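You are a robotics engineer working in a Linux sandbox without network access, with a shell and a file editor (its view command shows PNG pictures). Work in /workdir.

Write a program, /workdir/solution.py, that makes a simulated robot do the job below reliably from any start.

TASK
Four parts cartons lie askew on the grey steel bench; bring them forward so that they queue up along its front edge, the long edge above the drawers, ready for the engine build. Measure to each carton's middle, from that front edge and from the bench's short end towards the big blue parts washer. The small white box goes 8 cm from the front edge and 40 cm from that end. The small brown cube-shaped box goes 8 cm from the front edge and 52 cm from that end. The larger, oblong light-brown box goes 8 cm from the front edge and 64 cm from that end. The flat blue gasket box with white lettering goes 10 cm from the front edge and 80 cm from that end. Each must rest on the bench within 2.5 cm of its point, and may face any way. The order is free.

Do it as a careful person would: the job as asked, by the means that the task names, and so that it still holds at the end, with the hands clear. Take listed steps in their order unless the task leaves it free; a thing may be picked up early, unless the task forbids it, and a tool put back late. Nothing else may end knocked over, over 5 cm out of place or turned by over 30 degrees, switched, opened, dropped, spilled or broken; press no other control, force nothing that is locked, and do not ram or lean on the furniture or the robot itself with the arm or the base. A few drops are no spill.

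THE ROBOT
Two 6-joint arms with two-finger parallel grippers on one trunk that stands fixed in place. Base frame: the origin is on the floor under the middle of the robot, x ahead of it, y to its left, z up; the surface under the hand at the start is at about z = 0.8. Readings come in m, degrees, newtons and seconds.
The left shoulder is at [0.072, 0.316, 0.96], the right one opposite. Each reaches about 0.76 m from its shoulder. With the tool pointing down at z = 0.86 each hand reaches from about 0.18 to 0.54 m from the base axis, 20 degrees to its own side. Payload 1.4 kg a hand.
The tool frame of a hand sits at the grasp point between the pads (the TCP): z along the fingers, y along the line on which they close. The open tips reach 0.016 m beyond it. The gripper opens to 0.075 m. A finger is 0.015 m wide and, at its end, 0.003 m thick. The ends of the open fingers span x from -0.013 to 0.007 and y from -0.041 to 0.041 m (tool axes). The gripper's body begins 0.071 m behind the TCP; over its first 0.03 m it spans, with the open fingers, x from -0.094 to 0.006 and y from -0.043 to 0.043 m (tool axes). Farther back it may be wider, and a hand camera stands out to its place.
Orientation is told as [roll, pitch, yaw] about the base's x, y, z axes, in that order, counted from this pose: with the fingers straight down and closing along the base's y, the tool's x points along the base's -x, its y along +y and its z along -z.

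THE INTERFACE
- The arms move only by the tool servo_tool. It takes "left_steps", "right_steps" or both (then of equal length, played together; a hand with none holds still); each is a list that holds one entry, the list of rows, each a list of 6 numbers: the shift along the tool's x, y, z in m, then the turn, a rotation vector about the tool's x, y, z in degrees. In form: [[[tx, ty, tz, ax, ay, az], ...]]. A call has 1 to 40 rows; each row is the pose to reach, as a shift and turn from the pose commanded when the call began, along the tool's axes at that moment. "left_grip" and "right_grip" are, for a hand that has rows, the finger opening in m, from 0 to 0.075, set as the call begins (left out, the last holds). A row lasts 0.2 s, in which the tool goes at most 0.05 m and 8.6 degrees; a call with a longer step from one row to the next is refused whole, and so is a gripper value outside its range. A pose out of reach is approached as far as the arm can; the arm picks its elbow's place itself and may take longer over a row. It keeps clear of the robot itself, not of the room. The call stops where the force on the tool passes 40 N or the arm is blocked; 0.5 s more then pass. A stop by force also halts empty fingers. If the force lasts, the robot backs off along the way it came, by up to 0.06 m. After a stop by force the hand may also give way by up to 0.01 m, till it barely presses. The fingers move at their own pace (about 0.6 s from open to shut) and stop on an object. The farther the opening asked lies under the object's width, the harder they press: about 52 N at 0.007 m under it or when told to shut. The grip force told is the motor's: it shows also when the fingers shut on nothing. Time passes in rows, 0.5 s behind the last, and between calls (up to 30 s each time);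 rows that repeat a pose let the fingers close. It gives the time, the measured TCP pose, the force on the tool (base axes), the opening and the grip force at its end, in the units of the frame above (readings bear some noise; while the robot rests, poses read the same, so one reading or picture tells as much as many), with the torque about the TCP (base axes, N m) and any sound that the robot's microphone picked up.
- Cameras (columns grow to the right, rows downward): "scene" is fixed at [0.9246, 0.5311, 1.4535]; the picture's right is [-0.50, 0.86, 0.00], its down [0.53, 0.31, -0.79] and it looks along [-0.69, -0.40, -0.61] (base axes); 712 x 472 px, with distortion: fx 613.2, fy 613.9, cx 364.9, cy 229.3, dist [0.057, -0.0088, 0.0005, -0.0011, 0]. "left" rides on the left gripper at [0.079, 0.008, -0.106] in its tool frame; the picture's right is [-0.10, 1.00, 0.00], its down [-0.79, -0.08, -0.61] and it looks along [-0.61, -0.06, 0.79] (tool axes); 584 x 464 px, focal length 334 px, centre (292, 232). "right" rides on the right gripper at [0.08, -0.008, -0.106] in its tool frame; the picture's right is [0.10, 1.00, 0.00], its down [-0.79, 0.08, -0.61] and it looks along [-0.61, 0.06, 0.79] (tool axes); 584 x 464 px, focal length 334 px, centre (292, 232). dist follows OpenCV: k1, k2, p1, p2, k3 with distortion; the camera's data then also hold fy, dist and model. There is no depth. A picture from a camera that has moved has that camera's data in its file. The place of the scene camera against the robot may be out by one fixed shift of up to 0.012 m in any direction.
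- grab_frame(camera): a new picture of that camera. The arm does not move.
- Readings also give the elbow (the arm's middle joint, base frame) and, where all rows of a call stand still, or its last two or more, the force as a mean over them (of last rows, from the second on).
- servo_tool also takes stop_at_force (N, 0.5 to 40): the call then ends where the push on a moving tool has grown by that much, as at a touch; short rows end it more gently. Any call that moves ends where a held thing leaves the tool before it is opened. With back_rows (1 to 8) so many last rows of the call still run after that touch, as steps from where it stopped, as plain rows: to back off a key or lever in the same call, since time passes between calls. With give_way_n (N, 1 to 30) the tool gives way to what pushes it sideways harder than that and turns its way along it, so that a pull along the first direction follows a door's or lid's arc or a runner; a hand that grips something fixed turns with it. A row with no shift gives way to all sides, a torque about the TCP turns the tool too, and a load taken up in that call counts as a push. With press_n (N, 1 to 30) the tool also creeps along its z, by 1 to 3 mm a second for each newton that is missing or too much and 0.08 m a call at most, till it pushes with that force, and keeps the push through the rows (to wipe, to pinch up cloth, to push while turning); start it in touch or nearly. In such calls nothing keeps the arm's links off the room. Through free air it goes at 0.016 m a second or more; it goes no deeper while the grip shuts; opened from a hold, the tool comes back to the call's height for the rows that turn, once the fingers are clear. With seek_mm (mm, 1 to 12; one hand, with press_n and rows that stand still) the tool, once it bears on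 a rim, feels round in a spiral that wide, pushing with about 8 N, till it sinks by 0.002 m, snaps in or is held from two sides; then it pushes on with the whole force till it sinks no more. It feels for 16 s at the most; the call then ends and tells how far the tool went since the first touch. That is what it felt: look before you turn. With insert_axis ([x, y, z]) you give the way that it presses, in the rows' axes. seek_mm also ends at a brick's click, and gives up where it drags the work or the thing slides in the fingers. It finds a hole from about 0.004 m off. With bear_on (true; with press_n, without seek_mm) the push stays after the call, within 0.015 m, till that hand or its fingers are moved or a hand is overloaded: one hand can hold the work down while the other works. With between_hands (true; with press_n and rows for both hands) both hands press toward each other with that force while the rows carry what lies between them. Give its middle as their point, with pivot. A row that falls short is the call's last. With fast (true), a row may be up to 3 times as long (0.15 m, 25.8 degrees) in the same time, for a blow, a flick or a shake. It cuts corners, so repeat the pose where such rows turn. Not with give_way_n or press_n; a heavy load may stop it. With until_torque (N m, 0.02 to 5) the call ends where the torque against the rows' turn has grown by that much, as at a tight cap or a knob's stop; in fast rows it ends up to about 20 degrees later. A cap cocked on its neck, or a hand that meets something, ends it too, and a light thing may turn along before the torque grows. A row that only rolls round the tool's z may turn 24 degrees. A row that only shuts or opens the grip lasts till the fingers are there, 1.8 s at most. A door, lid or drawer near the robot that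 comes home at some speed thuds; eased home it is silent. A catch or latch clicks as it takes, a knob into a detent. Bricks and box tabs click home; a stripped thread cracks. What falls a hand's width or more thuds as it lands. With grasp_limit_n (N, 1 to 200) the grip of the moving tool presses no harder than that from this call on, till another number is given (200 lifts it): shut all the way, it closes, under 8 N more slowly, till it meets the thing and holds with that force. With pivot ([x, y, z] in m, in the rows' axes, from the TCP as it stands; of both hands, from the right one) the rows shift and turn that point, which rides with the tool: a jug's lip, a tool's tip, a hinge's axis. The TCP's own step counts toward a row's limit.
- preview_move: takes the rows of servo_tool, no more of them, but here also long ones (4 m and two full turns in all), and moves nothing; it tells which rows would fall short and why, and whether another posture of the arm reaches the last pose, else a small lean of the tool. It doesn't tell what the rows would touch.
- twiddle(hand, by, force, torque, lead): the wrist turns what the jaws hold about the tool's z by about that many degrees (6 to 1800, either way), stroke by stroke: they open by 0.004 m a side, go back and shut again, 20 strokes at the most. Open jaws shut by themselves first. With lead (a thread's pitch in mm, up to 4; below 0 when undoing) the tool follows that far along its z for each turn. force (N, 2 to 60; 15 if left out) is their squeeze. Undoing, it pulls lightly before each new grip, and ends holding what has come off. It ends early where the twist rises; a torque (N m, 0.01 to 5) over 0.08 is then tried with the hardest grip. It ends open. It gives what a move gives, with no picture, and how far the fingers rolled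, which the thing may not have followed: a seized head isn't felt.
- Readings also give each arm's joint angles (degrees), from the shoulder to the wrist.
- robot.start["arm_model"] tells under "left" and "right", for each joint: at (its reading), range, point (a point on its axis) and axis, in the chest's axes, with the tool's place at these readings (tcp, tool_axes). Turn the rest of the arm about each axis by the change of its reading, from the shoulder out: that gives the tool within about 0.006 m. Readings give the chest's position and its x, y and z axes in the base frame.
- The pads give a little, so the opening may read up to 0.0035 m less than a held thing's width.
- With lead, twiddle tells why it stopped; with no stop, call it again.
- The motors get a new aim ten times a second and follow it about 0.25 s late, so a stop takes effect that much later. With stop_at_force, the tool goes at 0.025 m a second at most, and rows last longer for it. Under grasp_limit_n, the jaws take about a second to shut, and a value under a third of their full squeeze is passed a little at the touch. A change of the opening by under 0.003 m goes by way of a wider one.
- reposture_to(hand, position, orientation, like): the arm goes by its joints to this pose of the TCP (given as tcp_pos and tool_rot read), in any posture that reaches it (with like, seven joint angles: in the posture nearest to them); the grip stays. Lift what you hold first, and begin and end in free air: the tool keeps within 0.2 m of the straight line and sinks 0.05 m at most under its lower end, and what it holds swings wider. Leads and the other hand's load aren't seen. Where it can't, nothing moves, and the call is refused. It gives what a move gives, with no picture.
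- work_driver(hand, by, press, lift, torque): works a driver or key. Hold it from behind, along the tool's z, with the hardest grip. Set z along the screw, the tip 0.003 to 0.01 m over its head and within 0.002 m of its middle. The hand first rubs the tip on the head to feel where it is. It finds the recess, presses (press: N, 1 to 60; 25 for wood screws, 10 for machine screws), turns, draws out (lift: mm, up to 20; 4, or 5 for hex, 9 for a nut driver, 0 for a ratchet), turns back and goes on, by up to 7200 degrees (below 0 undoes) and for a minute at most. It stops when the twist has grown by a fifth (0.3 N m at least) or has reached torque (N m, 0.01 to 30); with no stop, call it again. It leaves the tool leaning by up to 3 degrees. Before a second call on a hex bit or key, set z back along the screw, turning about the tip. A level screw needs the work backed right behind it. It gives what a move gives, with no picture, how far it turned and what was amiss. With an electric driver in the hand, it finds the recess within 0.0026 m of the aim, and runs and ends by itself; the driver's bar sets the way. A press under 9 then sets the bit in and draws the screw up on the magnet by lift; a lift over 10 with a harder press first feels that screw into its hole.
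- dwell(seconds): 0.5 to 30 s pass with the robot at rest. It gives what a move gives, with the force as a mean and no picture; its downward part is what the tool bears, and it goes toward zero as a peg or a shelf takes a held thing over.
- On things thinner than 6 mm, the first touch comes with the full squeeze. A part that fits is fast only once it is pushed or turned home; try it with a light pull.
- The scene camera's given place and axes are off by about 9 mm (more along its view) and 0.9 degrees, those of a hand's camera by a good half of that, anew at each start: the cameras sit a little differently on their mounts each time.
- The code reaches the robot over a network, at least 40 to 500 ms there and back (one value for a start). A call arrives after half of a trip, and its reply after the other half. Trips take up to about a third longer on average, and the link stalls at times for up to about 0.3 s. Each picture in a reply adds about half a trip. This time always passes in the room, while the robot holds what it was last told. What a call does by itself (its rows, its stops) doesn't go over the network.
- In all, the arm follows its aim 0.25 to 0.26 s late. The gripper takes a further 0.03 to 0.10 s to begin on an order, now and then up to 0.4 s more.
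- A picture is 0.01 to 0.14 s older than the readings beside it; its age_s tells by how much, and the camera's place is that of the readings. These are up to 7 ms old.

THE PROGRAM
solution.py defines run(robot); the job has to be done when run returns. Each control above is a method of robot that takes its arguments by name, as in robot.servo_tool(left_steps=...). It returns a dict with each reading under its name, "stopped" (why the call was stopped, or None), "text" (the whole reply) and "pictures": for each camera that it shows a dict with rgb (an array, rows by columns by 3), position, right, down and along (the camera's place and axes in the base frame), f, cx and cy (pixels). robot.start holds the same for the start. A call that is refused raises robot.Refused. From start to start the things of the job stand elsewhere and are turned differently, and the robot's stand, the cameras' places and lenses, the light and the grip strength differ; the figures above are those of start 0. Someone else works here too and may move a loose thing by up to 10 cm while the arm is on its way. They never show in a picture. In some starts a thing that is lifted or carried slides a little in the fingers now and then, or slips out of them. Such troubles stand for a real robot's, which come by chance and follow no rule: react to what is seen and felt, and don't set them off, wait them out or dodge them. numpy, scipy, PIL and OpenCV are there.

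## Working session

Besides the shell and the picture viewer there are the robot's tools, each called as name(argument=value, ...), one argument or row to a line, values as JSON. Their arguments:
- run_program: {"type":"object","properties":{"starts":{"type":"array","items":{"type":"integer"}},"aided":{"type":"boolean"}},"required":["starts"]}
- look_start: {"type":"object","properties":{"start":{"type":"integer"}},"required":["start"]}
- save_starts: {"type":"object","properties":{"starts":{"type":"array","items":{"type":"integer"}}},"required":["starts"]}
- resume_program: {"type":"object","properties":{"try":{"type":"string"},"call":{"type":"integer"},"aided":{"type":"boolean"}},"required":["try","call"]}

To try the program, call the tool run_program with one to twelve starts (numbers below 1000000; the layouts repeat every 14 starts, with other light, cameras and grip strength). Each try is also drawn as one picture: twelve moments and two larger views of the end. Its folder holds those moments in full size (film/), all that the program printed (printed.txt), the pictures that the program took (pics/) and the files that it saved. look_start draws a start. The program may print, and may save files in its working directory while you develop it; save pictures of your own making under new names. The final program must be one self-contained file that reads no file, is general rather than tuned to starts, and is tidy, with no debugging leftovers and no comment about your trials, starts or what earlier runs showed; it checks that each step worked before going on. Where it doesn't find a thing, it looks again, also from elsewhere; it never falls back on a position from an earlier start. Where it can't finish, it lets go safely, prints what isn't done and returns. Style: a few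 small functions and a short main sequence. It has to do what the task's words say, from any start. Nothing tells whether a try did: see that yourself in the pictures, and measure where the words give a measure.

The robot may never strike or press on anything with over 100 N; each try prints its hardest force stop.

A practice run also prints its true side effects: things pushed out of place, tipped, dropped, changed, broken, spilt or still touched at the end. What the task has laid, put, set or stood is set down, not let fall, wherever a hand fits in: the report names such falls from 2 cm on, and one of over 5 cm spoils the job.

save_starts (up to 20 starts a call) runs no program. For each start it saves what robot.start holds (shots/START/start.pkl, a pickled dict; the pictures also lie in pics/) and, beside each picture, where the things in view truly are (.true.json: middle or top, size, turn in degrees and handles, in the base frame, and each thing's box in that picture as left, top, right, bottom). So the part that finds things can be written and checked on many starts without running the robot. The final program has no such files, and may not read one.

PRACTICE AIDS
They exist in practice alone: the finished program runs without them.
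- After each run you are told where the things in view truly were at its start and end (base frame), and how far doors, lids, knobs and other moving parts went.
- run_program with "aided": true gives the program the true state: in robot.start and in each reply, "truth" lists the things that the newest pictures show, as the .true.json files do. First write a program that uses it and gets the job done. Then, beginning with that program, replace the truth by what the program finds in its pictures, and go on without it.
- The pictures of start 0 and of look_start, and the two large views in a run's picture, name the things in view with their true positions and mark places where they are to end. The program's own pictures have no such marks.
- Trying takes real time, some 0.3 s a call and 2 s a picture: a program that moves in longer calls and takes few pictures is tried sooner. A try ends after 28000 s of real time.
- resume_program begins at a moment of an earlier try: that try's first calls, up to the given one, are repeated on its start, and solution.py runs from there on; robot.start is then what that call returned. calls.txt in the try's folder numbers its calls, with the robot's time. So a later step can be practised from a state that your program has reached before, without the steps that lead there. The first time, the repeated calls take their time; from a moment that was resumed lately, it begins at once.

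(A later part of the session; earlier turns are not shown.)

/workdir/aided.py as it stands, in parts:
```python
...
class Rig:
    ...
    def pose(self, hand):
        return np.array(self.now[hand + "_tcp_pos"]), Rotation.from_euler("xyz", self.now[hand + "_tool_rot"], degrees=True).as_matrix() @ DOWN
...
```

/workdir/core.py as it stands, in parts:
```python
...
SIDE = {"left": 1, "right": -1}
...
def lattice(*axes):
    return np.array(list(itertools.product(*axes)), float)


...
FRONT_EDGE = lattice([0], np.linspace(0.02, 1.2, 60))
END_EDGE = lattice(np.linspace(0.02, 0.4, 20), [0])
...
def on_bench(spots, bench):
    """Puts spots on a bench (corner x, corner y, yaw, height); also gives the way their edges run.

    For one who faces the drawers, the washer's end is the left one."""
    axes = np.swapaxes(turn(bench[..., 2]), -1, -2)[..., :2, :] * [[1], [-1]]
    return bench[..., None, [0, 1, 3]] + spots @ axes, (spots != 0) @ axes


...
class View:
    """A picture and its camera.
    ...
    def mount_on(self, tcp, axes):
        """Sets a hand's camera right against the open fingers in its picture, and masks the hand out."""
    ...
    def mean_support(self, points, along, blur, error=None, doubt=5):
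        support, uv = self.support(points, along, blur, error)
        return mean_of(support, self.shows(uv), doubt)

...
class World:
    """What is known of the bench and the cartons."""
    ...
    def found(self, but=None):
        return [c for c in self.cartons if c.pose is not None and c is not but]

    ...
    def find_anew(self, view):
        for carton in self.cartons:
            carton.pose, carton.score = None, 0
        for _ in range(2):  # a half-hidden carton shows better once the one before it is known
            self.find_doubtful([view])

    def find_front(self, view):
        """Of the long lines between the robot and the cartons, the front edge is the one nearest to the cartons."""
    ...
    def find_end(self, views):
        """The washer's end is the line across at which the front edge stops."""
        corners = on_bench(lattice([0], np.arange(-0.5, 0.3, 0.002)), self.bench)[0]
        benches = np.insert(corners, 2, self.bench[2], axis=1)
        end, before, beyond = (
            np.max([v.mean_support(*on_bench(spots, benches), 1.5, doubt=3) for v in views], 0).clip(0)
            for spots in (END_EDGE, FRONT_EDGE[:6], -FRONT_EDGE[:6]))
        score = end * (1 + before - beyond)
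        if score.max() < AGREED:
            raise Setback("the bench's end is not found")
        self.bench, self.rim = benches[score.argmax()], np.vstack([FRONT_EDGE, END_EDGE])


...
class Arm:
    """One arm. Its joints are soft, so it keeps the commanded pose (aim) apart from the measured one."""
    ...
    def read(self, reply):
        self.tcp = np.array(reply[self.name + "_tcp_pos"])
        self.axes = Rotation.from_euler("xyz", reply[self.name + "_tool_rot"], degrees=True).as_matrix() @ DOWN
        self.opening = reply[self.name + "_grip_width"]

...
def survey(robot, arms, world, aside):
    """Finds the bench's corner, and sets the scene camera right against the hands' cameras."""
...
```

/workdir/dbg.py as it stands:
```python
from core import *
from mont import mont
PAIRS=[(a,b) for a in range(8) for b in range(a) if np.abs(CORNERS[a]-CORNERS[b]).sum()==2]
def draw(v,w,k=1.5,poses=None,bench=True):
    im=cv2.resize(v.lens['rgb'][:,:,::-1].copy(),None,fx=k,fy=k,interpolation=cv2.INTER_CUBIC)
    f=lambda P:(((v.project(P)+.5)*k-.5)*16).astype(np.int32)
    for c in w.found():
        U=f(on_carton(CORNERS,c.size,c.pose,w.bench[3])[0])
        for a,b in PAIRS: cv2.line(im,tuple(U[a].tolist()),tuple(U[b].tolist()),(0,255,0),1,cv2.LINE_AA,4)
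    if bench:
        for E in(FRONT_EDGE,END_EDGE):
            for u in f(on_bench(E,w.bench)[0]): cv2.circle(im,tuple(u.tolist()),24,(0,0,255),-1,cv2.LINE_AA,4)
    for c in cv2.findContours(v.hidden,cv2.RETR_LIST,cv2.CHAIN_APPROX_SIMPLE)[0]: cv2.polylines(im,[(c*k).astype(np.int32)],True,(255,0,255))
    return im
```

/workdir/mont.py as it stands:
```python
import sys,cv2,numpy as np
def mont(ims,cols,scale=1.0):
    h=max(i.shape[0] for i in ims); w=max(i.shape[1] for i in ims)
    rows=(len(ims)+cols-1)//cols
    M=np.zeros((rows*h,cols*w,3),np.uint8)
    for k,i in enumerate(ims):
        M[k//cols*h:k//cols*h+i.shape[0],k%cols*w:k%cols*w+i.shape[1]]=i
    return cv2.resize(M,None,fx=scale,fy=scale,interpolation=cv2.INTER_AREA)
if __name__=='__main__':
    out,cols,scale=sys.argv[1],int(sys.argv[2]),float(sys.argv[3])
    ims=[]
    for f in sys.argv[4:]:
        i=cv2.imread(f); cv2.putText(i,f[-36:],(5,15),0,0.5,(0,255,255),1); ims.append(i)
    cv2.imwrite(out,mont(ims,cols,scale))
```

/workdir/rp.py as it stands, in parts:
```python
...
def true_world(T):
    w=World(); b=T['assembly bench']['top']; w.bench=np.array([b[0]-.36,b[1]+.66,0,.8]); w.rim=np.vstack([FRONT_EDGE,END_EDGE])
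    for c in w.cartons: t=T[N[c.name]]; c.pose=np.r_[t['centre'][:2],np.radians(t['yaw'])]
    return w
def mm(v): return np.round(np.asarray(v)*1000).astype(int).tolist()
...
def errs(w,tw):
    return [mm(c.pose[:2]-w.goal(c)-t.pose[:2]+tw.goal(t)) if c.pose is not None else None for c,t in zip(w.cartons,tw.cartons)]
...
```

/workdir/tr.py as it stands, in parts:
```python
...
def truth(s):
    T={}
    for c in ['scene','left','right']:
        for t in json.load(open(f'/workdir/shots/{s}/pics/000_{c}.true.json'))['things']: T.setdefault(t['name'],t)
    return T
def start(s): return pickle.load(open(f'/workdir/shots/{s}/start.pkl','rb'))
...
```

View /workdir/v/m.png

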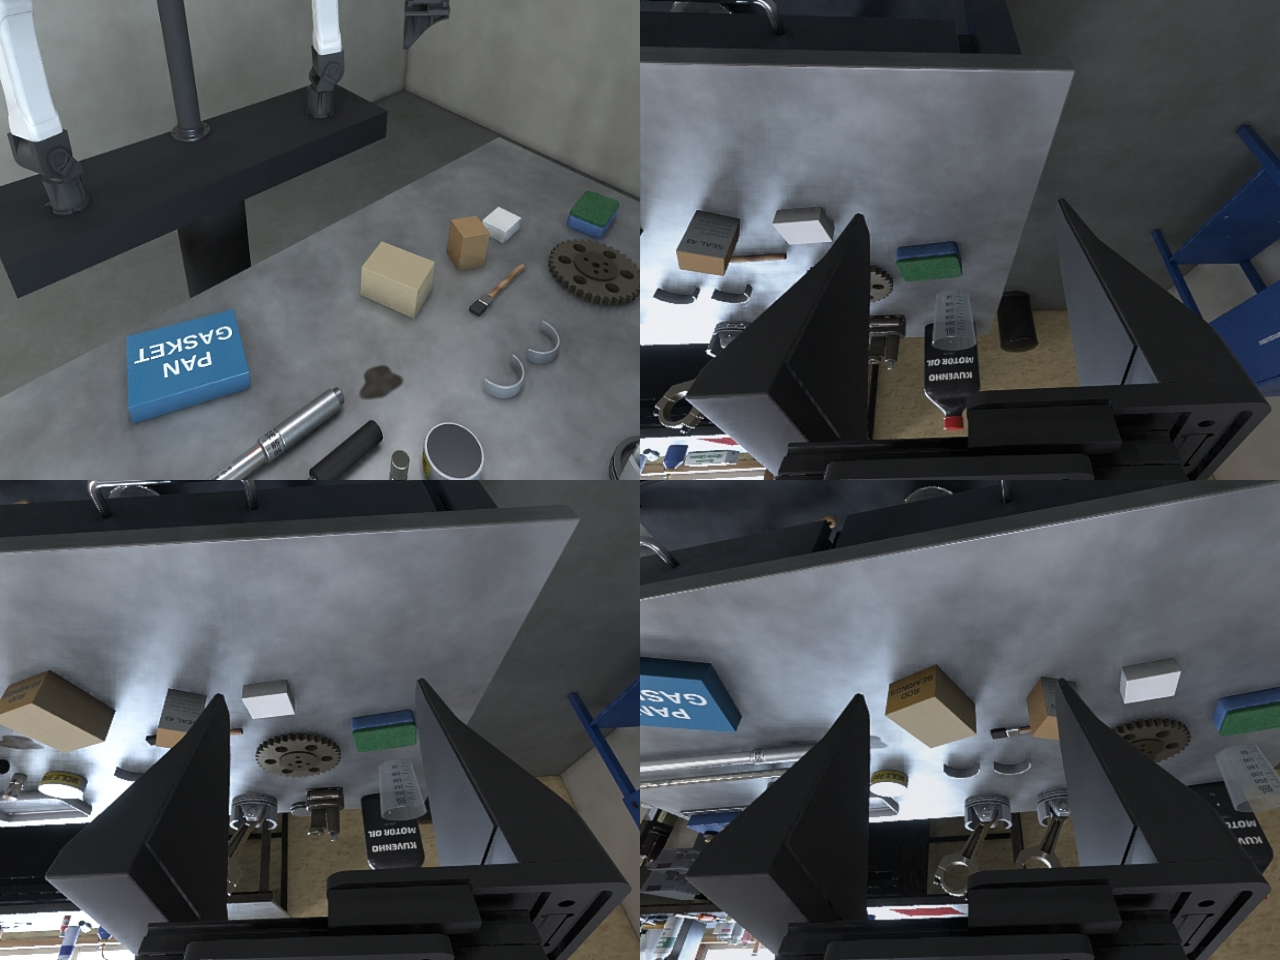

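```bash
cd /workdir && export OMP_NUM_THREADS=1 OPENBLAS_NUM_THREADS=1; cat > pr.py <<'E'
"""survey replay from a run's pics folder (no log needed)"""
import json,glob,sys,os,tr
import core
from dbg import *
from rp import mm
S=tr.start(0); MOUNT={}
for h in SIDE:
    class R: start=S
    a=Arm(R,h); p=S['pictures'][h]
    MOUNT[h]=(a.axes.T@(np.array(p['position'])-a.tcp), a.axes.T@np.array([p[k] for k in('right','down','along')]).T)
def pics(d):
    for f in sorted(glob.glob(d+'/pics/*.png'),key=lambda f:int(os.path.basename(f).split('_')[0])):
        n=int(os.path.basename(f).split('_')[0])
        if n==0: continue
        j=json.load(open(f[:-4]+'.json')); j['rgb']=cv2.imread(f)[...,::-1].copy()
        yield f[:-4].split('_')[-1],j
def mk(c,j):
    v=View(j)
    if c!='scene':
        ax=v.axes@MOUNT[c][1].T; v.mount_on(v.position-ax@MOUNT[c][0],ax)
    return v
def do(d,k=0):
    P=list(pics(d))[7*k:7*k+6]; views=[mk(*p) for p in P]; w=World()
    class A: name='left'; side=1; move=park=lambda *a,**k:None; it=iter(views[1:]); view=lambda s:next(s.it)
    a=A(); core.scene_view=lambda *a:views[0]
    try: core.survey(None,[a,a],w,0); msg='ok'
    except Setback as e: msg=str(e)
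    return w,views,msg
def job(d):
    s=int(d.split('start')[-1]); b=tr.truth(s%14)['assembly bench']['top']
    w,views,msg=do(d)
    return d,msg,mm(w.bench-[b[0]-.36,b[1]+.66,0,.8]),[[round(float(v.mean_support(*on_bench(e,w.bench),1,doubt=3)),2) for v in views] for e in (FRONT_EDGE,END_EDGE)]
if __name__=='__main__':
    from multiprocessing import Pool
    with Pool(2) as P:
        for r in P.imap(job,sys.argv[1:]): print(*r)
E
python pr.py runs/020_start52117; python - <<'E'
from pr import *
c,j=next(pics('runs/020_start52117')); v=mk(c,j); w=World(); w.find_anew(v)
print([(mm(c.pose),round(c.score,2)) for c in w.found()])
ahead,yaw=lattice(np.arange(.16,.45,.003),np.arange(-.12,.12,.008)).T
g=np.tile(w.bench,(len(yaw),1)); g[:,0],g[:,2]=ahead-.6*yaw,yaw
s=v.mean_support(*on_bench(FRONT_EDGE,g),1).reshape(-1,30)
print([(round(a*1000),round(x,2)) for a,x in zip(np.arange(.16,.45,.003),s.max(1).tolist()) if x>.15])
w.find_front(v); print(w.bench)
E
```

```text
runs/020_start52117 the pictures disagree about the bench's edges [3, 11, -1, -2] [[0.73, 0.82, 0.83, 0.79, 0.79, 0.83], [0.76, -0.02, 0.01, 0.0, 0.0, 0.0]]
[([490, -273, 1211], np.float64(0.76)), ([580, 73, 1922], np.float64(0.63)), ([604, 227, 2677], np.float64(0.69)), ([596, 345, 109], np.float64(0.61))]
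[(166, 0.15), (169, 0.16), (172, 0.17), (175, 0.2), (178, 0.21), (181, 0.24), (184, 0.29), (187, 0.46), (190, 0.57), (193, 0.57), (196, 0.44), (199, 0.29), (202, 0.25), (205, 0.22), (208, 0.2), (211, 0.19), (214, 0.2), (217, 0.18), (220, 0.16), (223, 0.15), (352, 0.17), (355, 0.18), (358, 0.22), (361, 0.27), (364, 0.34), (367, 0.48), (370, 0.68), (373, 0.63), (376, 0.43), (379, 0.33), (382, 0.29), (385, 0.27), (388, 0.24), (391, 0.2), (394, 0.18), (397, 0.18), (400, 0.17), (403, 0.15), (406, 0.16)]
[ 0.38069215  0.6        -0.01618717  0.8       ]
```

```bash
cd /workdir && export OMP_NUM_THREADS=1 OPENBLAS_NUM_THREADS=1; cat > pe.py <<'E'
from pr import *
_fe=World.find_end
def fe(self,views):
    offs=np.arange(-0.5,0.3,0.002)
    corners = on_bench(lattice([0], offs), self.bench)[0]; benches = np.insert(corners, 2, self.bench[2], axis=1)
    out=[]
    for v in views:
        s=v.mean_support(*on_bench(END_EDGE,benches),1.5,doubt=3)
        pk=[(round(benches[i,1]*1000),round(float(s[i]),2)) for i in range(1,len(s)-1) if s[i]>s[i-1] and s[i]>=s[i+1] and s[i]>.3]
        out.append(pk)
    print(' peaks',out[:4]); _fe(self,views); print(' chosen',mm(self.bench))
World.find_end=fe
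if __name__=='__main__':
  for k in range(int(sys.argv[2])):
    w,views,msg=do(sys.argv[1],k); print(msg,mm(w.bench),[mm(c.pose[:2]) for c in w.found()],mm(views[0].error))
  cv2.imwrite('v/m.png',np.hstack([cv2.resize(draw(v,w,1),(640,480)) for v in views[:2]]))
E
python pe.py runs/020_start52117 3
```

```text
 peaks [[(662, 0.72)], [(924, 0.4), (920, 0.39), (646, 0.6)], [(854, 0.33), (646, 0.59)], []]
 chosen [354, 662, -1, 798]
the pictures disagree about the bench's edges [353, 661, -1, 798] [[478, -278], [563, 68], [585, 224], [575, 343]] [-8, -6, -12, 8, 11, 6]
 peaks [[(662, 0.72), (654, 0.71)], [(956, 0.42), (646, 0.6)], [(890, 0.43), (644, 0.54)], []]
 chosen [354, 658, -2, 799]
the pictures disagree about the bench's edges [354, 660, -2, 798] [[478, -279], [564, 67], [586, 223], [576, 342]] [-8, -7, -12, 8, 11, 6]
 peaks [[(664, 0.72)], [(888, 0.44), (648, 0.56)], [(650, 0.59)], []]
 chosen [354, 662, -2, 798]
the pictures disagree about the bench's edges [353, 664, 0, 798] [[478, -277], [564, 70], [585, 226], [576, 345]] [-8, -4, -12, 8, 11, 6]
```

View /workdir/v/m.png

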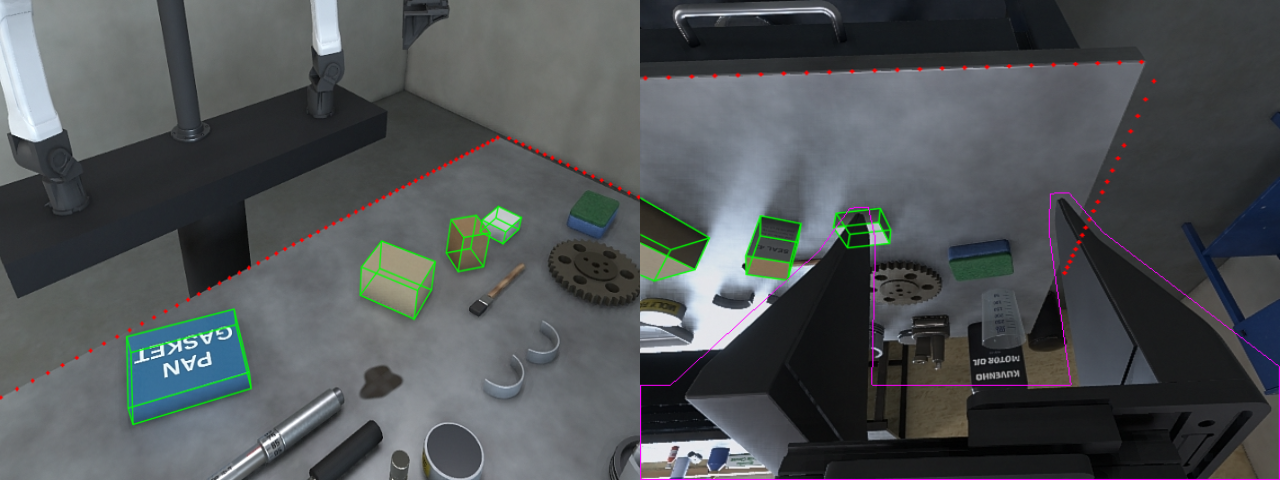

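```bash
cd /workdir && export OMP_NUM_THREADS=1 OPENBLAS_NUM_THREADS=1; python - <<'E'
s=open('core.py').read()
def rep(a,b):
    global s
    assert s.count(a)==1,a
    s=s.replace(a,b)
rep('''        """The washer's end is the line across at which the front edge stops."""''','''        """The washer's end is the line across that most pictures show, and at which the front edge stops."""''')
rep('''            np.max([v.mean_support(*on_bench(spots, benches), 1.5, doubt=3) for v in views], 0).clip(0)
''','''            np.clip([v.mean_support(*on_bench(spots, benches), 1.5, doubt=3) for v in views], 0, 1)
''')
rep("score = end * (1 + before - beyond)","score = end.sum(0) * (1 + before.max(0) - beyond.max(0))")
open('core.py','w').write(s)
s=open('pr.py').read()
s=s.replace('''    return d,msg,mm(w.bench-[b[0]-.36,b[1]+.66,0,.8]),[[round(float(v.mean_support(*on_bench(e,w.bench),1,doubt=3)),2) for v in views] for e in (FRONT_EDGE,END_EDGE)]''',
'''    from rp import true_world,errs
    e=errs(w,true_world(tr.truth(s%14)))
    return d[5:],msg,mm(w.bench-[b[0]-.36,b[1]+.66,0,.8]),'rel',np.abs([x for x in e if x]).max(),'miss'*(None in e),[round(float(v.mean_support(*on_bench(END_EDGE,w.bench),1,doubt=3)),2) for v in views[:3]],'min',round(min(float(c.score) for c in w.cartons),2)''')
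open('pr.py','w').write(s)
E
python pe.py runs/020_start52117 3 | grep -v peaks; timeout 560 python pr.py runs/020_* runs/019_* runs/018_* runs/014_*
```

```text
 chosen [354, 646, -1, 798]
ok [353, 646, -2, 798] [[478, -278], [564, 68], [586, 224], [576, 343]] [-8, -5, -12, 8, 11, 7]
 chosen [354, 646, -2, 799]
ok [353, 644, -2, 798] [[478, -279], [563, 67], [586, 223], [576, 342]] [-8, -5, -11, 7, 10, 7]
 chosen [354, 648, -2, 798]
ok [353, 648, -1, 798] [[479, -276], [564, 70], [586, 226], [576, 345]] [-8, -3, -12, 8, 11, 7]
020_start193655 ok [-1, 1, 1, -2] rel 1  [0.0, 0.7, 0.74] min 0.6
020_start270981 ok [3, 4, -7, -1] rel 3  [0.58, 0.7, 0.74] min 0.57
020_start333338 ok [0, -1, -1, 1] rel 2  [0.0, 0.66, 0.73] min 0.59
020_start418206 ok [1, -1, -1, 1] rel 1  [0.73, 0.66, 0.74] min 0.6
020_start507773 ok [4, 0, -6, 0] rel 2  [0.63, 0.68, 0.72] min 0.56
020_start52117 ok [3, -4, -1, -2] rel 1  [0.76, 0.73, 0.71] min 0.61
020_start612450 ok [0, 2, -2, 1] rel 2  [0.73, 0.73, 0.7] min 0.57
020_start745019 ok [3, -3, 0, -3] rel 1  [0.0, 0.75, 0.69] min 0.62
020_start80342 ok [-1, 2, -1, -1] rel 1  [0.0, 0.71, 0.72] min 0.61
020_start861234 ok [0, 0, -2, 1] rel 1  [0.23, 0.69, 0.7] min 0.6
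020_start902587 ok [2, -1, -4, 0] rel 2  [0.0, 0.68, 0.72] min 0.56
020_start987651 ok [4, -2, -6, 1] rel 2  [0.64, 0.67, 0.7] min 0.54
019_start1407 ok [2, 0, -2, -1] rel 1  [0.0, 0.67, 0.7] min 0.56
019_start1408 ok [-2, 1, 2, -1] rel 2  [0.0, 0.68, 0.67] min 0.58
019_start1409 ok [5, -3, -5, -4] rel 2  [0.6, 0.76, 0.72] min 0.64
019_start1410 ok [1, 1, -3, -2] rel 2  [0.0, 0.73, 0.74] min 0.53
019_start1411 ok [0, 2, -4, 0] rel 3  [0.71, 0.69, 0.71] min 0.6
019_start1412 ok [2, -1, -2, 1] rel 1  [0.0, 0.67, 0.69] min 0.62
019_start1413 ok [6, -2, -5, -4] rel 2  [0.0, 0.72, 0.73] min 0.63
018_start1400 ok [-1, 0, 3, -2] rel 1  [0.35, 0.68, 0.7] min 0.57
018_start1401 ok [4, -1, -4, 0] rel 2  [0.0, 0.74, 0.68] min 0.65
018_start1402 ok [-6, 3, 8, 1] rel 2  [0.0, 0.68, 0.69] min 0.66
018_start1403 ok [1, 0, -1, -2] rel 1  [0.0, 0.69, 0.73] min 0.59
018_start1404 ok [4, -1, -2, -3] rel 3  [0.0, 0.77, 0.74] min 0.7
018_start1405 ok [9, -3, -12, 0] rel 5  [0.0, 0.75, 0.7] min 0.53
018_start1406 ok [-3, 3, 0, 1] rel 1  [0.0, 0.71, 0.69] min 0.64
014_start18 ok [3, -3, -2, -3] rel 2  [0.0, 0.76, 0.71] min 0.64
014_start19 ok [8, -3, -6, -1] rel 4  [0.71, 0.77, 0.71] min 0.55
014_start20 ok [-3, 2, 1, 0] rel 1  [0.71, 0.68, 0.69] min 0.63
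014_start21 ok [-2, 0, 5, 0] rel 3  [0.0, 0.67, 0.72] min 0.59
014_start22 ok [-2, 1, 3, -1] rel 1  [0.73, 0.65, 0.71] min 0.59
014_start24 ok [0, 1, -1, 0] rel 1  [0.65, 0.71, 0.73] min 0.63
014_start25 ok [5, -2, -9, 1] rel 3  [0.0, 0.66, 0.71] min 0.53
014_start26 ok [-3, 3, 6, 0] rel 2  [0.69, 0.65, 0.75] min 0.63
```

```bash
cd /workdir && ls && diff core_v4.py core.py; diff solution.py core_v4.py && echo same; wc -l core.py
```

```text
aided.py
audit.py
brief.sh
col.py
core.py
core_v1.py
core_v2.py
core_v3.py
core_v4.py
dbg.py
devfar.py
devloss.py
devtail.py
drag.py
fing.py
geo.py
hs.py
kin.py
mk.sh
mont.py
pe.py
pics
pr.py
rp.py
runs
scene_err.pkl
score.py
shots
solution.py
start0
stats.py
t1.py
t2.py
t3.py
t4.py
t5.py
t6.py
tr.py
v
vis.py
415c415
<         """The washer's end is the line across at which the front edge stops."""
---
>         """The washer's end is the line across that most pictures show, and at which the front edge stops."""
419c419
<             np.max([v.mean_support(*on_bench(spots, benches), 1.5, doubt=3) for v in views], 0).clip(0)
---
>             np.clip([v.mean_support(*on_bench(spots, benches), 1.5, doubt=3) for v in views], 0, 1)
421c421
<         score = end * (1 + before - beyond)
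---
>         score = end.sum(0) * (1 + before.max(0) - beyond.max(0))
same
761 core.py
```

```bash
cd /workdir && sed -n 1,420p core.py
```

```text
"""Queue four cartons along the front edge of the bench.

The cameras are set right against the cartons and the bench's edges. Cartons that fit between
the fingers are carried just clear of the bench; wider ones are slid by their lids. After each
move the robot looks again. Lengths are in m and angles in radians, in the base frame.
"""
import itertools
from collections import namedtuple
from contextlib import suppress
from dataclasses import dataclass, field

import cv2
import numpy as np
from scipy.optimize import least_squares
from scipy.spatial.transform import Rotation

UP = np.array([0.0, 0.0, 1.0])
FLAT = 1 - UP
SIDE = {"left": 1, "right": -1}
DOWN = np.diag([-1.0, 1.0, -1.0])  # tool axes with the fingers straight down
OPEN = 0.075
TIP = 0.016  # how far the fingertips reach beyond the TCP
WRIST = np.array([0.044, 0, 0.166])  # from the wrist's outer bend to the TCP, in tool axes
LINK = 0.074  # between the wrist's two bends
HOVER = 0.09  # from this height over the bench, the fingertips pass over every carton
CLEAR = 0.92  # least height of the TCP on its way to and from the cartons
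MARGIN = 0.02  # the room that is kept from other cartons
STRETCH = 0.06  # how far a carton is moved between two checks
STEEP = 0.45  # beyond this lean, a hand that pulls on a lid bends so far that its pads may lose the lid
AIM, ALLOWED = 0.010, 0.025  # how near its point a carton is wanted, and how near it has to be
MAX_MOVES = 16

SEEN, SURE = 0.42, 0.5  # least scores of a carton that counts as found, and as found beyond doubt
AGREED = 0.3  # least score of a picture against the known edges
BEVEL = 0.0004  # rounded edges make a carton look this much smaller
TONES = np.float32([[1 / 3, 1, 0.5], [1 / 3, 0, -1], [1 / 3, -1, 0.5]])  # RGB to lightness, warmth and tint
# How far a fit may move the bench (corner x, corner y, yaw, height) and a carton (x, y, yaw).
FREE_BENCH, FREE_CARTON, FIXED = np.array([0.05, 0.05, 0.05, 0.004]), np.array([0.03, 0.03, 0.3]), 1e-5
RNG = np.random.default_rng(0)


@dataclass(eq=False)
class Carton:
    name: str
    size: tuple
    warmth: tuple  # range of log(red / blue) on its faces, against the grey of the bench
    lightness: float  # least log brightness of its lid, against the bench
    spot: tuple  # where it goes: from the front edge, from the washer's end
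    pose: np.ndarray = None  # x, y, yaw; None while it is not found
    score: float = 0  # how well that pose fits its picture
    moves: int = 0
    failed: list = field(default_factory=list)  # the hand's yaw in each failed move since the last good one

    @property
    def fits_hand(self):
        return max(self.size[:2]) < OPEN - 0.005


def make_cartons():
    return [
        Carton("blue gasket box", (0.16, 0.12, 0.03), (-1.1, -0.2), -0.6, (0.10, 0.80)),
        Carton("light-brown box", (0.075, 0.1, 0.055), (0.18, 0.36), -0.4, (0.08, 0.64)),
        Carton("brown cube", (0.05, 0.05, 0.067), (0.38, 0.62), -0.6, (0.08, 0.52)),
        Carton("white box", (0.05, 0.06, 0.025), (-0.06, 0.09), 0.15, (0.08, 0.40)),
    ]


# high, low and hold are places of the TCP from the carton's foot; route holds shifts from where the carton is.
Plan = namedtuple("Plan", "cost carton arm yaw axes opening high low hold route")


class Setback(Exception):
    """A step did not work out."""


# ---------------------------------------------------------------- geometry

def lattice(*axes):
    return np.array(list(itertools.product(*axes)), float)


# Sample points on the cube from -1 to 1, and on the bench's edges (from the front, from the end).
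CORNERS = lattice((-1, 1), (-1, 1), (-1, 1))
EDGES = np.vstack([np.roll(lattice(np.linspace(-0.8, 0.8, 6), (-1, 1), (-1, 1)), k, 1) for k in range(3)])
FACES = np.vstack([np.roll(lattice((-1, 1), (-0.7, 0, 0.7), (-0.7, 0, 0.7)), k, 1) for k in range(3)])
FRONT_EDGE = lattice([0], np.linspace(0.02, 1.2, 60))
END_EDGE = lattice(np.linspace(0.02, 0.4, 20), [0])
# Outline of an open finger as the hand's camera sees it, in tool axes.
FINGER = np.array([[-30.5, 37.5, -20], [-7.2, 37.5, 13.2], [6.2, 37.5, 16],
                   [6.2, 40.5, 16], [4, 46.6, -8], [4, 56, -30]]) / 1000


def length(v):
    return np.linalg.norm(v, axis=-1)


def shortened(v, most):
    return v * min(1, most / (length(v) + 1e-9))


def turn(yaw):
    c, s = np.cos(yaw), np.sin(yaw)
    zero = 0 * c
    return np.stack([c, -s, zero, s, c, zero, zero, zero, zero + 1], -1).reshape(*np.shape(yaw), 3, 3)


def pointing(yaw, lean):
    """Tool axes with the fingers down, leant forward about the line on which they close."""
    return Rotation.from_euler("yz", [-lean, yaw]).as_matrix() @ DOWN


def on_carton(unit, size, pose, height):
    """Puts unit-cube points on a carton, for one pose or many; also gives the way their edges run."""
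    axes = np.swapaxes(turn(pose[..., 2]), -1, -2)
    middle = (pose * FLAT + UP * (height + size[2] / 2))[..., None, :]
    return unit * np.divide(size, 2) @ axes + middle, (np.abs(unit) < 1) @ axes


def facing(unit, size, pose, height, eye):
    """Which unit-cube points lie on a face of the carton that is turned to the eye."""
    offset = (eye - pose * FLAT - UP * (height + size[2] / 2))[..., None, :]
    return (np.trunc(unit) * (offset @ turn(pose[..., 2])) / np.divide(size, 2)).max(-1) > 1


def on_bench(spots, bench):
    """Puts spots on a bench (corner x, corner y, yaw, height); also gives the way their edges run.

    For one who faces the drawers, the washer's end is the left one."""
    axes = np.swapaxes(turn(bench[..., 2]), -1, -2)[..., :2, :] * [[1], [-1]]
    return bench[..., None, [0, 1, 3]] + spots @ axes, (spots != 0) @ axes


# ---------------------------------------------------------------- pictures

def pixels(image, uv):
    col, row = (np.clip(uv[..., k] + 0.5, 0, image.shape[1 - k] - 1).astype(int) for k in (0, 1))
    return image[row, col]


def mean_of(values, used, doubt):
    """Mean over the used values, drawn toward zero where they are few."""
    return (values * used).sum(-1) / (used.sum(-1) + doubt)


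def climb(score, guesses, spread, blurs):
    """Random ascent from the best guesses, on ever sharper pictures; gives the best result and its score."""
    first = np.concatenate([score(part, blurs[0]) for part in np.array_split(guesses, len(guesses) // 3000 + 1)])
    best = guesses[np.argsort(-first)[:24]]
    for k, blur in enumerate(blurs):
        trials = best[:, None] + RNG.normal(size=(len(best), 40, len(spread))) * spread * 0.75**k
        trials[:, 0] = best
        scores = score(trials.reshape(-1, len(spread)), blur).reshape(len(best), -1)
        best = trials[np.arange(len(best)), scores.argmax(1)]
    return best[scores.max(1).argmax()], scores.max()


def solve(misfits, start, prior, spread):
    """Robust least squares, with a normal prior on the unknowns."""
    def residuals(x):
        misfit = misfits(x)
        return np.r_[misfit / (1 + misfit**2)**0.35, (x - prior) / spread]

    return least_squares(residuals, start, x_scale=spread, method="lm", ftol=1e-4).x


class View:
    """A picture and its camera.

    error is the camera's shift and its turn about the pivot; spread tells how large these may be."""

    def __init__(self, picture):
        self.lens = picture
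        self.position = self.pivot = np.array(picture["position"])
        self.axes = np.array([picture[k] for k in ("right", "down", "along")]).T
        self.error, self.spread = np.zeros(6), np.full(6, 0.01)
        self.rgb = cv2.GaussianBlur(picture["rgb"].astype(np.float32), (0, 0), 0.7) + 10
        self.tone = np.log(self.rgb) @ TONES
        gx, gy = (cv2.Sobel(self.tone, -1, *d, scale=1 / 8) for d in ((1, 0), (0, 1)))
        power = (gx**2 + gy**2).sum(2, keepdims=True) + 0.025**2
        self.lines = {0: np.dstack([(gx**2 - gy**2).sum(2), 2 * (gx * gy).sum(2)]) / power}  # by blur
        self.hidden = np.zeros(self.rgb.shape[:2], np.uint8)

    def correct(self, error, spread):
        """Takes a known error into the camera's place for good."""
        self.position, self.axes = self.eye(error), Rotation.from_rotvec(error[3:]).as_matrix() @ self.axes
        self.error, self.spread = np.zeros(6), spread

    def mount_on(self, tcp, axes):
        """Sets a hand's camera right against the open fingers in its picture, and masks the hand out."""
        fingers = [FINGER * [1, side, 1] @ axes.T + tcp for side in (1, -1)]
        points = np.vstack([f[:-1] + t * np.diff(f, axis=0) for f in fingers for t in (0.15, 0.4, 0.6, 0.85)])
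        along = np.vstack([np.diff(f, axis=0) for f in fingers for _ in range(4)])
        self.spread = np.repeat([0.004, 0.005], 3)
        self.align(points, along / length(along)[:, None])
        self.correct(self.error, np.repeat([0.006, 0.05], 3))
        self.pivot = tcp
        for outline in map(self.project, fingers):
            roots = outline[[-1, 0]] + 4 * (outline[[-1, 0]] - outline[[-2, 1]])
            cv2.fillPoly(self.hidden, [np.vstack([outline, roots]).astype(np.int32)], 1)
            self.hidden[int(outline[:, 1].max()) + 60:] = 1
        self.hidden = cv2.dilate(self.hidden, np.ones((11, 11), np.uint8))

    def eye(self, error=None):
        error = self.error if error is None else error
        return self.pivot + error[..., :3] + Rotation.from_rotvec(error[..., 3:]).apply(self.position - self.pivot)

    def project(self, points, error=None):
        error = self.error if error is None else error
        q = (points - self.eye(error)[..., None, :]) @ (Rotation.from_rotvec(error[..., 3:]).as_matrix() @ self.axes)
        x, y = (np.clip(q[..., k] / np.maximum(q[..., 2], 1e-3), -2, 2) for k in (0, 1))
        lens = self.lens
        if "dist" in lens:
            k1, k2, p1, p2, k3 = lens["dist"]
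            r = x * x + y * y
            gain = 1 + r * (k1 + r * (k2 + r * k3)) + 2 * (p1 * y + p2 * x)
            x, y = x * gain + p2 * r, y * gain + p1 * r
        return np.stack([lens["f"] * x + lens["cx"], lens.get("fy", lens["f"]) * y + lens["cy"]], -1)

    def normals(self, points, along, error=None):
        """Pixels of edge points, and the edges' unit normals there."""
        uv = self.project(points, error)
        step = self.project(points + 0.002 * along, error) - uv
        return uv, step[..., ::-1] * [1, -1] / (length(step)[..., None] + 1e-9)

    def shows(self, uv):
        middle = np.divide(self.hidden.shape[::-1], 2)
        return (np.abs(uv - middle) < middle - 3).all(-1) & (pixels(self.hidden, uv) == 0)

    def support(self, points, along, blur, error=None):
        """How plainly (-1 to 1) an edge of the right direction shows at each point, and the points' pixels."""
        if blur not in self.lines:
            self.lines[blur] = cv2.GaussianBlur(self.lines[0], (0, 0), blur)
        uv, n = self.normals(points, along, error)
        line = pixels(self.lines[blur], uv)
        return line[..., 0] * (n[..., 0]**2 - n[..., 1]**2) + 2 * line[..., 1] * n[..., 0] * n[..., 1], uv

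    def mean_support(self, points, along, blur, error=None, doubt=5):
        support, uv = self.support(points, along, blur, error)
        return mean_of(support, self.shows(uv), doubt)

    def match(self, points, along, reach):
        """Finds the picture's edges within reach pixels of the points; gives a function for the misfit to them."""
        uv, n = self.normals(points, along)
        steps = np.arange(-reach, reach + 0.1, 0.25)
        probes = (uv[:, None] + (steps[:, None] + side) * n[:, None] for side in (-1, 1))
        before, after = (cv2.remap(self.rgb, p.astype(np.float32), None, cv2.INTER_CUBIC) for p in probes)
        power = length((after - before) / ((after + before).mean(1, keepdims=True) + 1) @ TONES)
        peak = (power >= np.roll(power, 1, 1)) & (power > np.roll(power, -1, 1)) & (np.abs(steps) < reach)
        merit = peak * np.minimum(power, 0.15) * np.exp(-(steps / reach)**2)
        found = uv + steps[merit.argmax(1), None] * n
        weight = ((merit.max(1) > 0.015) & self.shows(uv)) / 0.7
        return lambda moved, error: ((self.project(moved, error) - found) * n).sum(1) * weight

    def align(self, points, along):
        """Finds the camera's error at which the given edges fall on those in the picture."""
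        def score(errors, blur):
            return self.mean_support(points, along, blur, errors, 15) - 0.002 * ((errors / self.spread)**2).sum(-1)

        guesses = RNG.normal(size=(int(1e5 * self.spread[3]), 6)) * self.spread
        self.error, _ = climb(score, guesses, np.minimum(self.spread / 2, 0.012), (5, 5, 3, 3, 2, 2, 1, 1))
        for reach in (4, 3, 2):
            misfit = self.match(points, along, reach)
            self.error = solve(lambda error: misfit(points, error), self.error, 0, self.spread)


# ---------------------------------------------------------------- the bench and the cartons on it

class World:
    """What is known of the bench and the cartons."""

    def __init__(self):
        self.cartons = make_cartons()
        self.bench = np.array([0.3, 0.6, 0.0, 0.8])  # a first guess, till its edges are found
        self.rim = FRONT_EDGE  # the spots on its edges that are known
        self.scene_error = None  # known once the bench is measured

    def found(self, but=None):
        return [c for c in self.cartons if c.pose is not None and c is not but]

    def doubtful(self):
        return [c for c in self.cartons if c.score < SURE + 0.1 * len(c.failed)]

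    def goal(self, carton):
        return on_bench(np.array([carton.spot]), self.bench)[0][0, :2]

    def off_by(self, carton):
        return length(carton.pose[:2] - self.goal(carton))

    def state(self):
        return np.concatenate([self.bench] + [c.pose for c in self.found()])

    def edges(self, state):
        """Points and directions on all known edges, for a state: the bench, then the found cartons' poses."""
        parts = [on_carton(EDGES, np.subtract(c.size, BEVEL), pose, state[3])
                 for c, pose in zip(self.found(), state[4:].reshape(-1, 3))]
        return [np.vstack(part) for part in zip(*parts, on_bench(self.rim, state[:4]))]

    def uncovered(self, view, carton=None):
        """Gives a function that tells which pixels, of things at given places, no other carton covers."""
        eye, depth = view.eye()[:2], np.full(view.hidden.shape, 9, np.float32)
        for other in sorted(self.found(carton), key=lambda c: -length(c.pose[:2] - eye)):
            corners = view.project(on_carton(CORNERS, other.size, other.pose, self.bench[3])[0])
            cv2.fillConvexPoly(depth, cv2.convexHull(corners.astype(np.int32)), float(length(other.pose[:2] - eye)))
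        return lambda uv, places: pixels(depth, uv) > length(places[..., :2] - eye) - 0.04

    def in_sight(self, view, points):
        """Which of the points on the known edges no carton hides from the camera."""
        places = np.vstack([np.tile(c.pose, (len(EDGES), 1)) for c in self.found()] + [points[-len(self.rim):]])
        turned = [facing(EDGES, c.size, c.pose, self.bench[3], view.eye()) for c in self.found()]
        free = self.uncovered(view)(view.project(points), places)
        return np.concatenate(turned + [np.ones(len(self.rim), bool)]) & free

    def register(self, view):
        """Sets a hand's picture against the known edges; gives how well they then agree."""
        points, along = self.edges(self.state())
        near = (np.abs(view.project(points) / view.hidden.shape[::-1] - 0.5) < 0.65).all(1)
        near &= self.in_sight(view, points)
        if near.sum() < 10:
            return 0
        view.align(points[near], along[near])
        return view.mean_support(points[near], along[near], 1)

    def adjust(self, views, bench_spread, carton_spread):
        """Fits the bench, the cartons and the cameras to the edges in all these pictures at once."""
        def misfits(x):
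            moved, errors = self.edges(x[:count])[0], x[count:].reshape(-1, 6)
            return np.concatenate([m(moved[s], e) for m, s, e in zip(matches, sights, errors)])

        count, prior = len(self.state()), np.r_[self.state(), np.zeros(6 * len(views))]
        spread = np.concatenate([bench_spread] + [carton_spread] * len(self.found()) + [v.spread for v in views])
        for reach in (4, 3, 2):
            points, along = self.edges(self.state())
            sights = [self.in_sight(v, points) for v in views]
            matches = [v.match(points[s], along[s], reach) for v, s in zip(views, sights)]
            best = solve(misfits, np.concatenate([self.state()] + [v.error for v in views]), prior, spread)
            self.bench = best[:4]
            for carton, pose in zip(self.found(), best[4:count].reshape(-1, 3)):
                carton.pose = pose
            for view, error in zip(views, best[count:].reshape(-1, 6)):
                view.error = error

    def likeness(self, view, carton):
        """Gives two functions that score poses of a carton in a view (up to 1): by colour, and by edges."""
        height, eye, free = self.bench[3], view.eye(), self.uncovered(view, carton)
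        steel = view.project(lattice(np.linspace(0.36, 0.62, 20), np.linspace(-0.5, 0.55, 60), [height]))
        steel = pixels(view.tone, steel[view.shows(steel)]) if view.shows(steel).any() else view.tone[view.hidden == 0]
        light, warmth, _ = np.moveaxis(view.tone - np.median(steel, 0), 2, 0)
        hue = np.exp(-((warmth - np.clip(warmth, *carton.warmth)) / 0.06)**2)
        bright = np.exp(-(np.minimum(light - carton.lightness, 0) / 0.2)**2)

        def usable(unit, poses, uv):
            return facing(unit, carton.size, poses, height, eye) & view.shows(uv) & free(uv, poses[:, None])

        def by_colour(poses):
            uv = view.project(on_carton(FACES, carton.size, poses, height)[0])
            used = usable(FACES, poses, uv)
            return mean_of(pixels(hue, uv), used, 1) * mean_of(pixels(bright, uv), used & (FACES[:, 2] == 1), 0.5)

        def by_edges(poses, blur):
            support, uv = view.support(*on_carton(EDGES, carton.size, poses, height), blur)
            used = usable(EDGES, poses, uv)
            each_way = mean_of(support.reshape(len(poses), 3, -1), used.reshape(len(poses), 3, -1), 1).clip(0)
            return np.sqrt(mean_of(support, used, 6).clip(0) * each_way[:, :2].min(1))

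        return by_colour, by_edges

    def shown(self, view, carton):
        """How plainly a picture shows the carton where it is thought to be."""
        _, by_edges = self.likeness(view, carton)
        return by_edges(carton.pose[None], 1)[0]

    def search(self, view, carton):
        """Searches a picture for a carton, over all that the arms can reach; gives the best pose and its score."""
        by_colour, by_edges = self.likeness(view, carton)
        width = min(carton.size[:2])
        spots = lattice(np.arange(0.22, 0.74, width / 6), np.arange(-0.62, 0.68, width / 6), [0])
        for other in self.found(carton):
            spots = spots[length(spots[:, :2] - other.pose[:2]) > 0.45 * (width + min(other.size[:2]))]
        colour = by_colour(spots)
        if colour.max() < 0.1:
            return None, 0
        guesses = spots[colour >= 0.5 * colour.max(), None] + lattice([0], [0], np.radians(np.arange(0, 180, 15)))
        return climb(lambda poses, blur: by_edges(poses, blur) * np.sqrt(by_colour(poses)), guesses.reshape(-1, 3),
                     np.array([width / 12, width / 12, 0.12]), (2, 2, 1.5, 1.5, 1, 1, 1, 1))

    def find_doubtful(self, views):
        for carton, view in itertools.product(self.doubtful(), views):
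            pose, score = self.search(view, carton)
            if score > max(SEEN, carton.score):
                carton.pose, carton.score = pose, score

    def find_anew(self, view):
        for carton in self.cartons:
            carton.pose, carton.score = None, 0
        for _ in range(2):  # a half-hidden carton shows better once the one before it is known
            self.find_doubtful([view])

    def find_front(self, view):
        """Of the long lines between the robot and the cartons, the front edge is the one nearest to the cartons."""
        def score(benches, blur):
            return view.mean_support(*on_bench(FRONT_EDGE, benches), blur)

        farthest = max(min([c.pose[0] - 0.02 for c in self.found()] + [0.45]), 0.26)
        ahead, yaw = lattice(np.arange(0.16, farthest, 0.003), np.arange(-0.12, 0.12, 0.008)).T
        guesses = np.tile(self.bench, (len(yaw), 1))
        guesses[:, 0], guesses[:, 2] = ahead - self.bench[1] * yaw, yaw
        scores = score(guesses, 1)
        if scores.max() < 0.2:
            raise Setback("the bench's front edge is not found")
        guesses = guesses[ahead > ahead[scores > 0.55 * scores.max()].max() - 0.05]
        self.bench, _ = climb(score, guesses, np.array([0.002, 0, 0.003, 0]), (1.5, 1.5, 1, 1))
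        self.rim = FRONT_EDGE

    def find_end(self, views):
        """The washer's end is the line across that most pictures show, and at which the front edge stops."""
        corners = on_bench(lattice([0], np.arange(-0.5, 0.3, 0.002)), self.bench)[0]
        benches = np.insert(corners, 2, self.bench[2], axis=1)
        end, before, beyond = (
            np.clip([v.mean_support(*on_bench(spots, benches), 1.5, doubt=3) for v in views], 0, 1)
            for spots in (END_EDGE, FRONT_EDGE[:6], -FRONT_EDGE[:6]))
```

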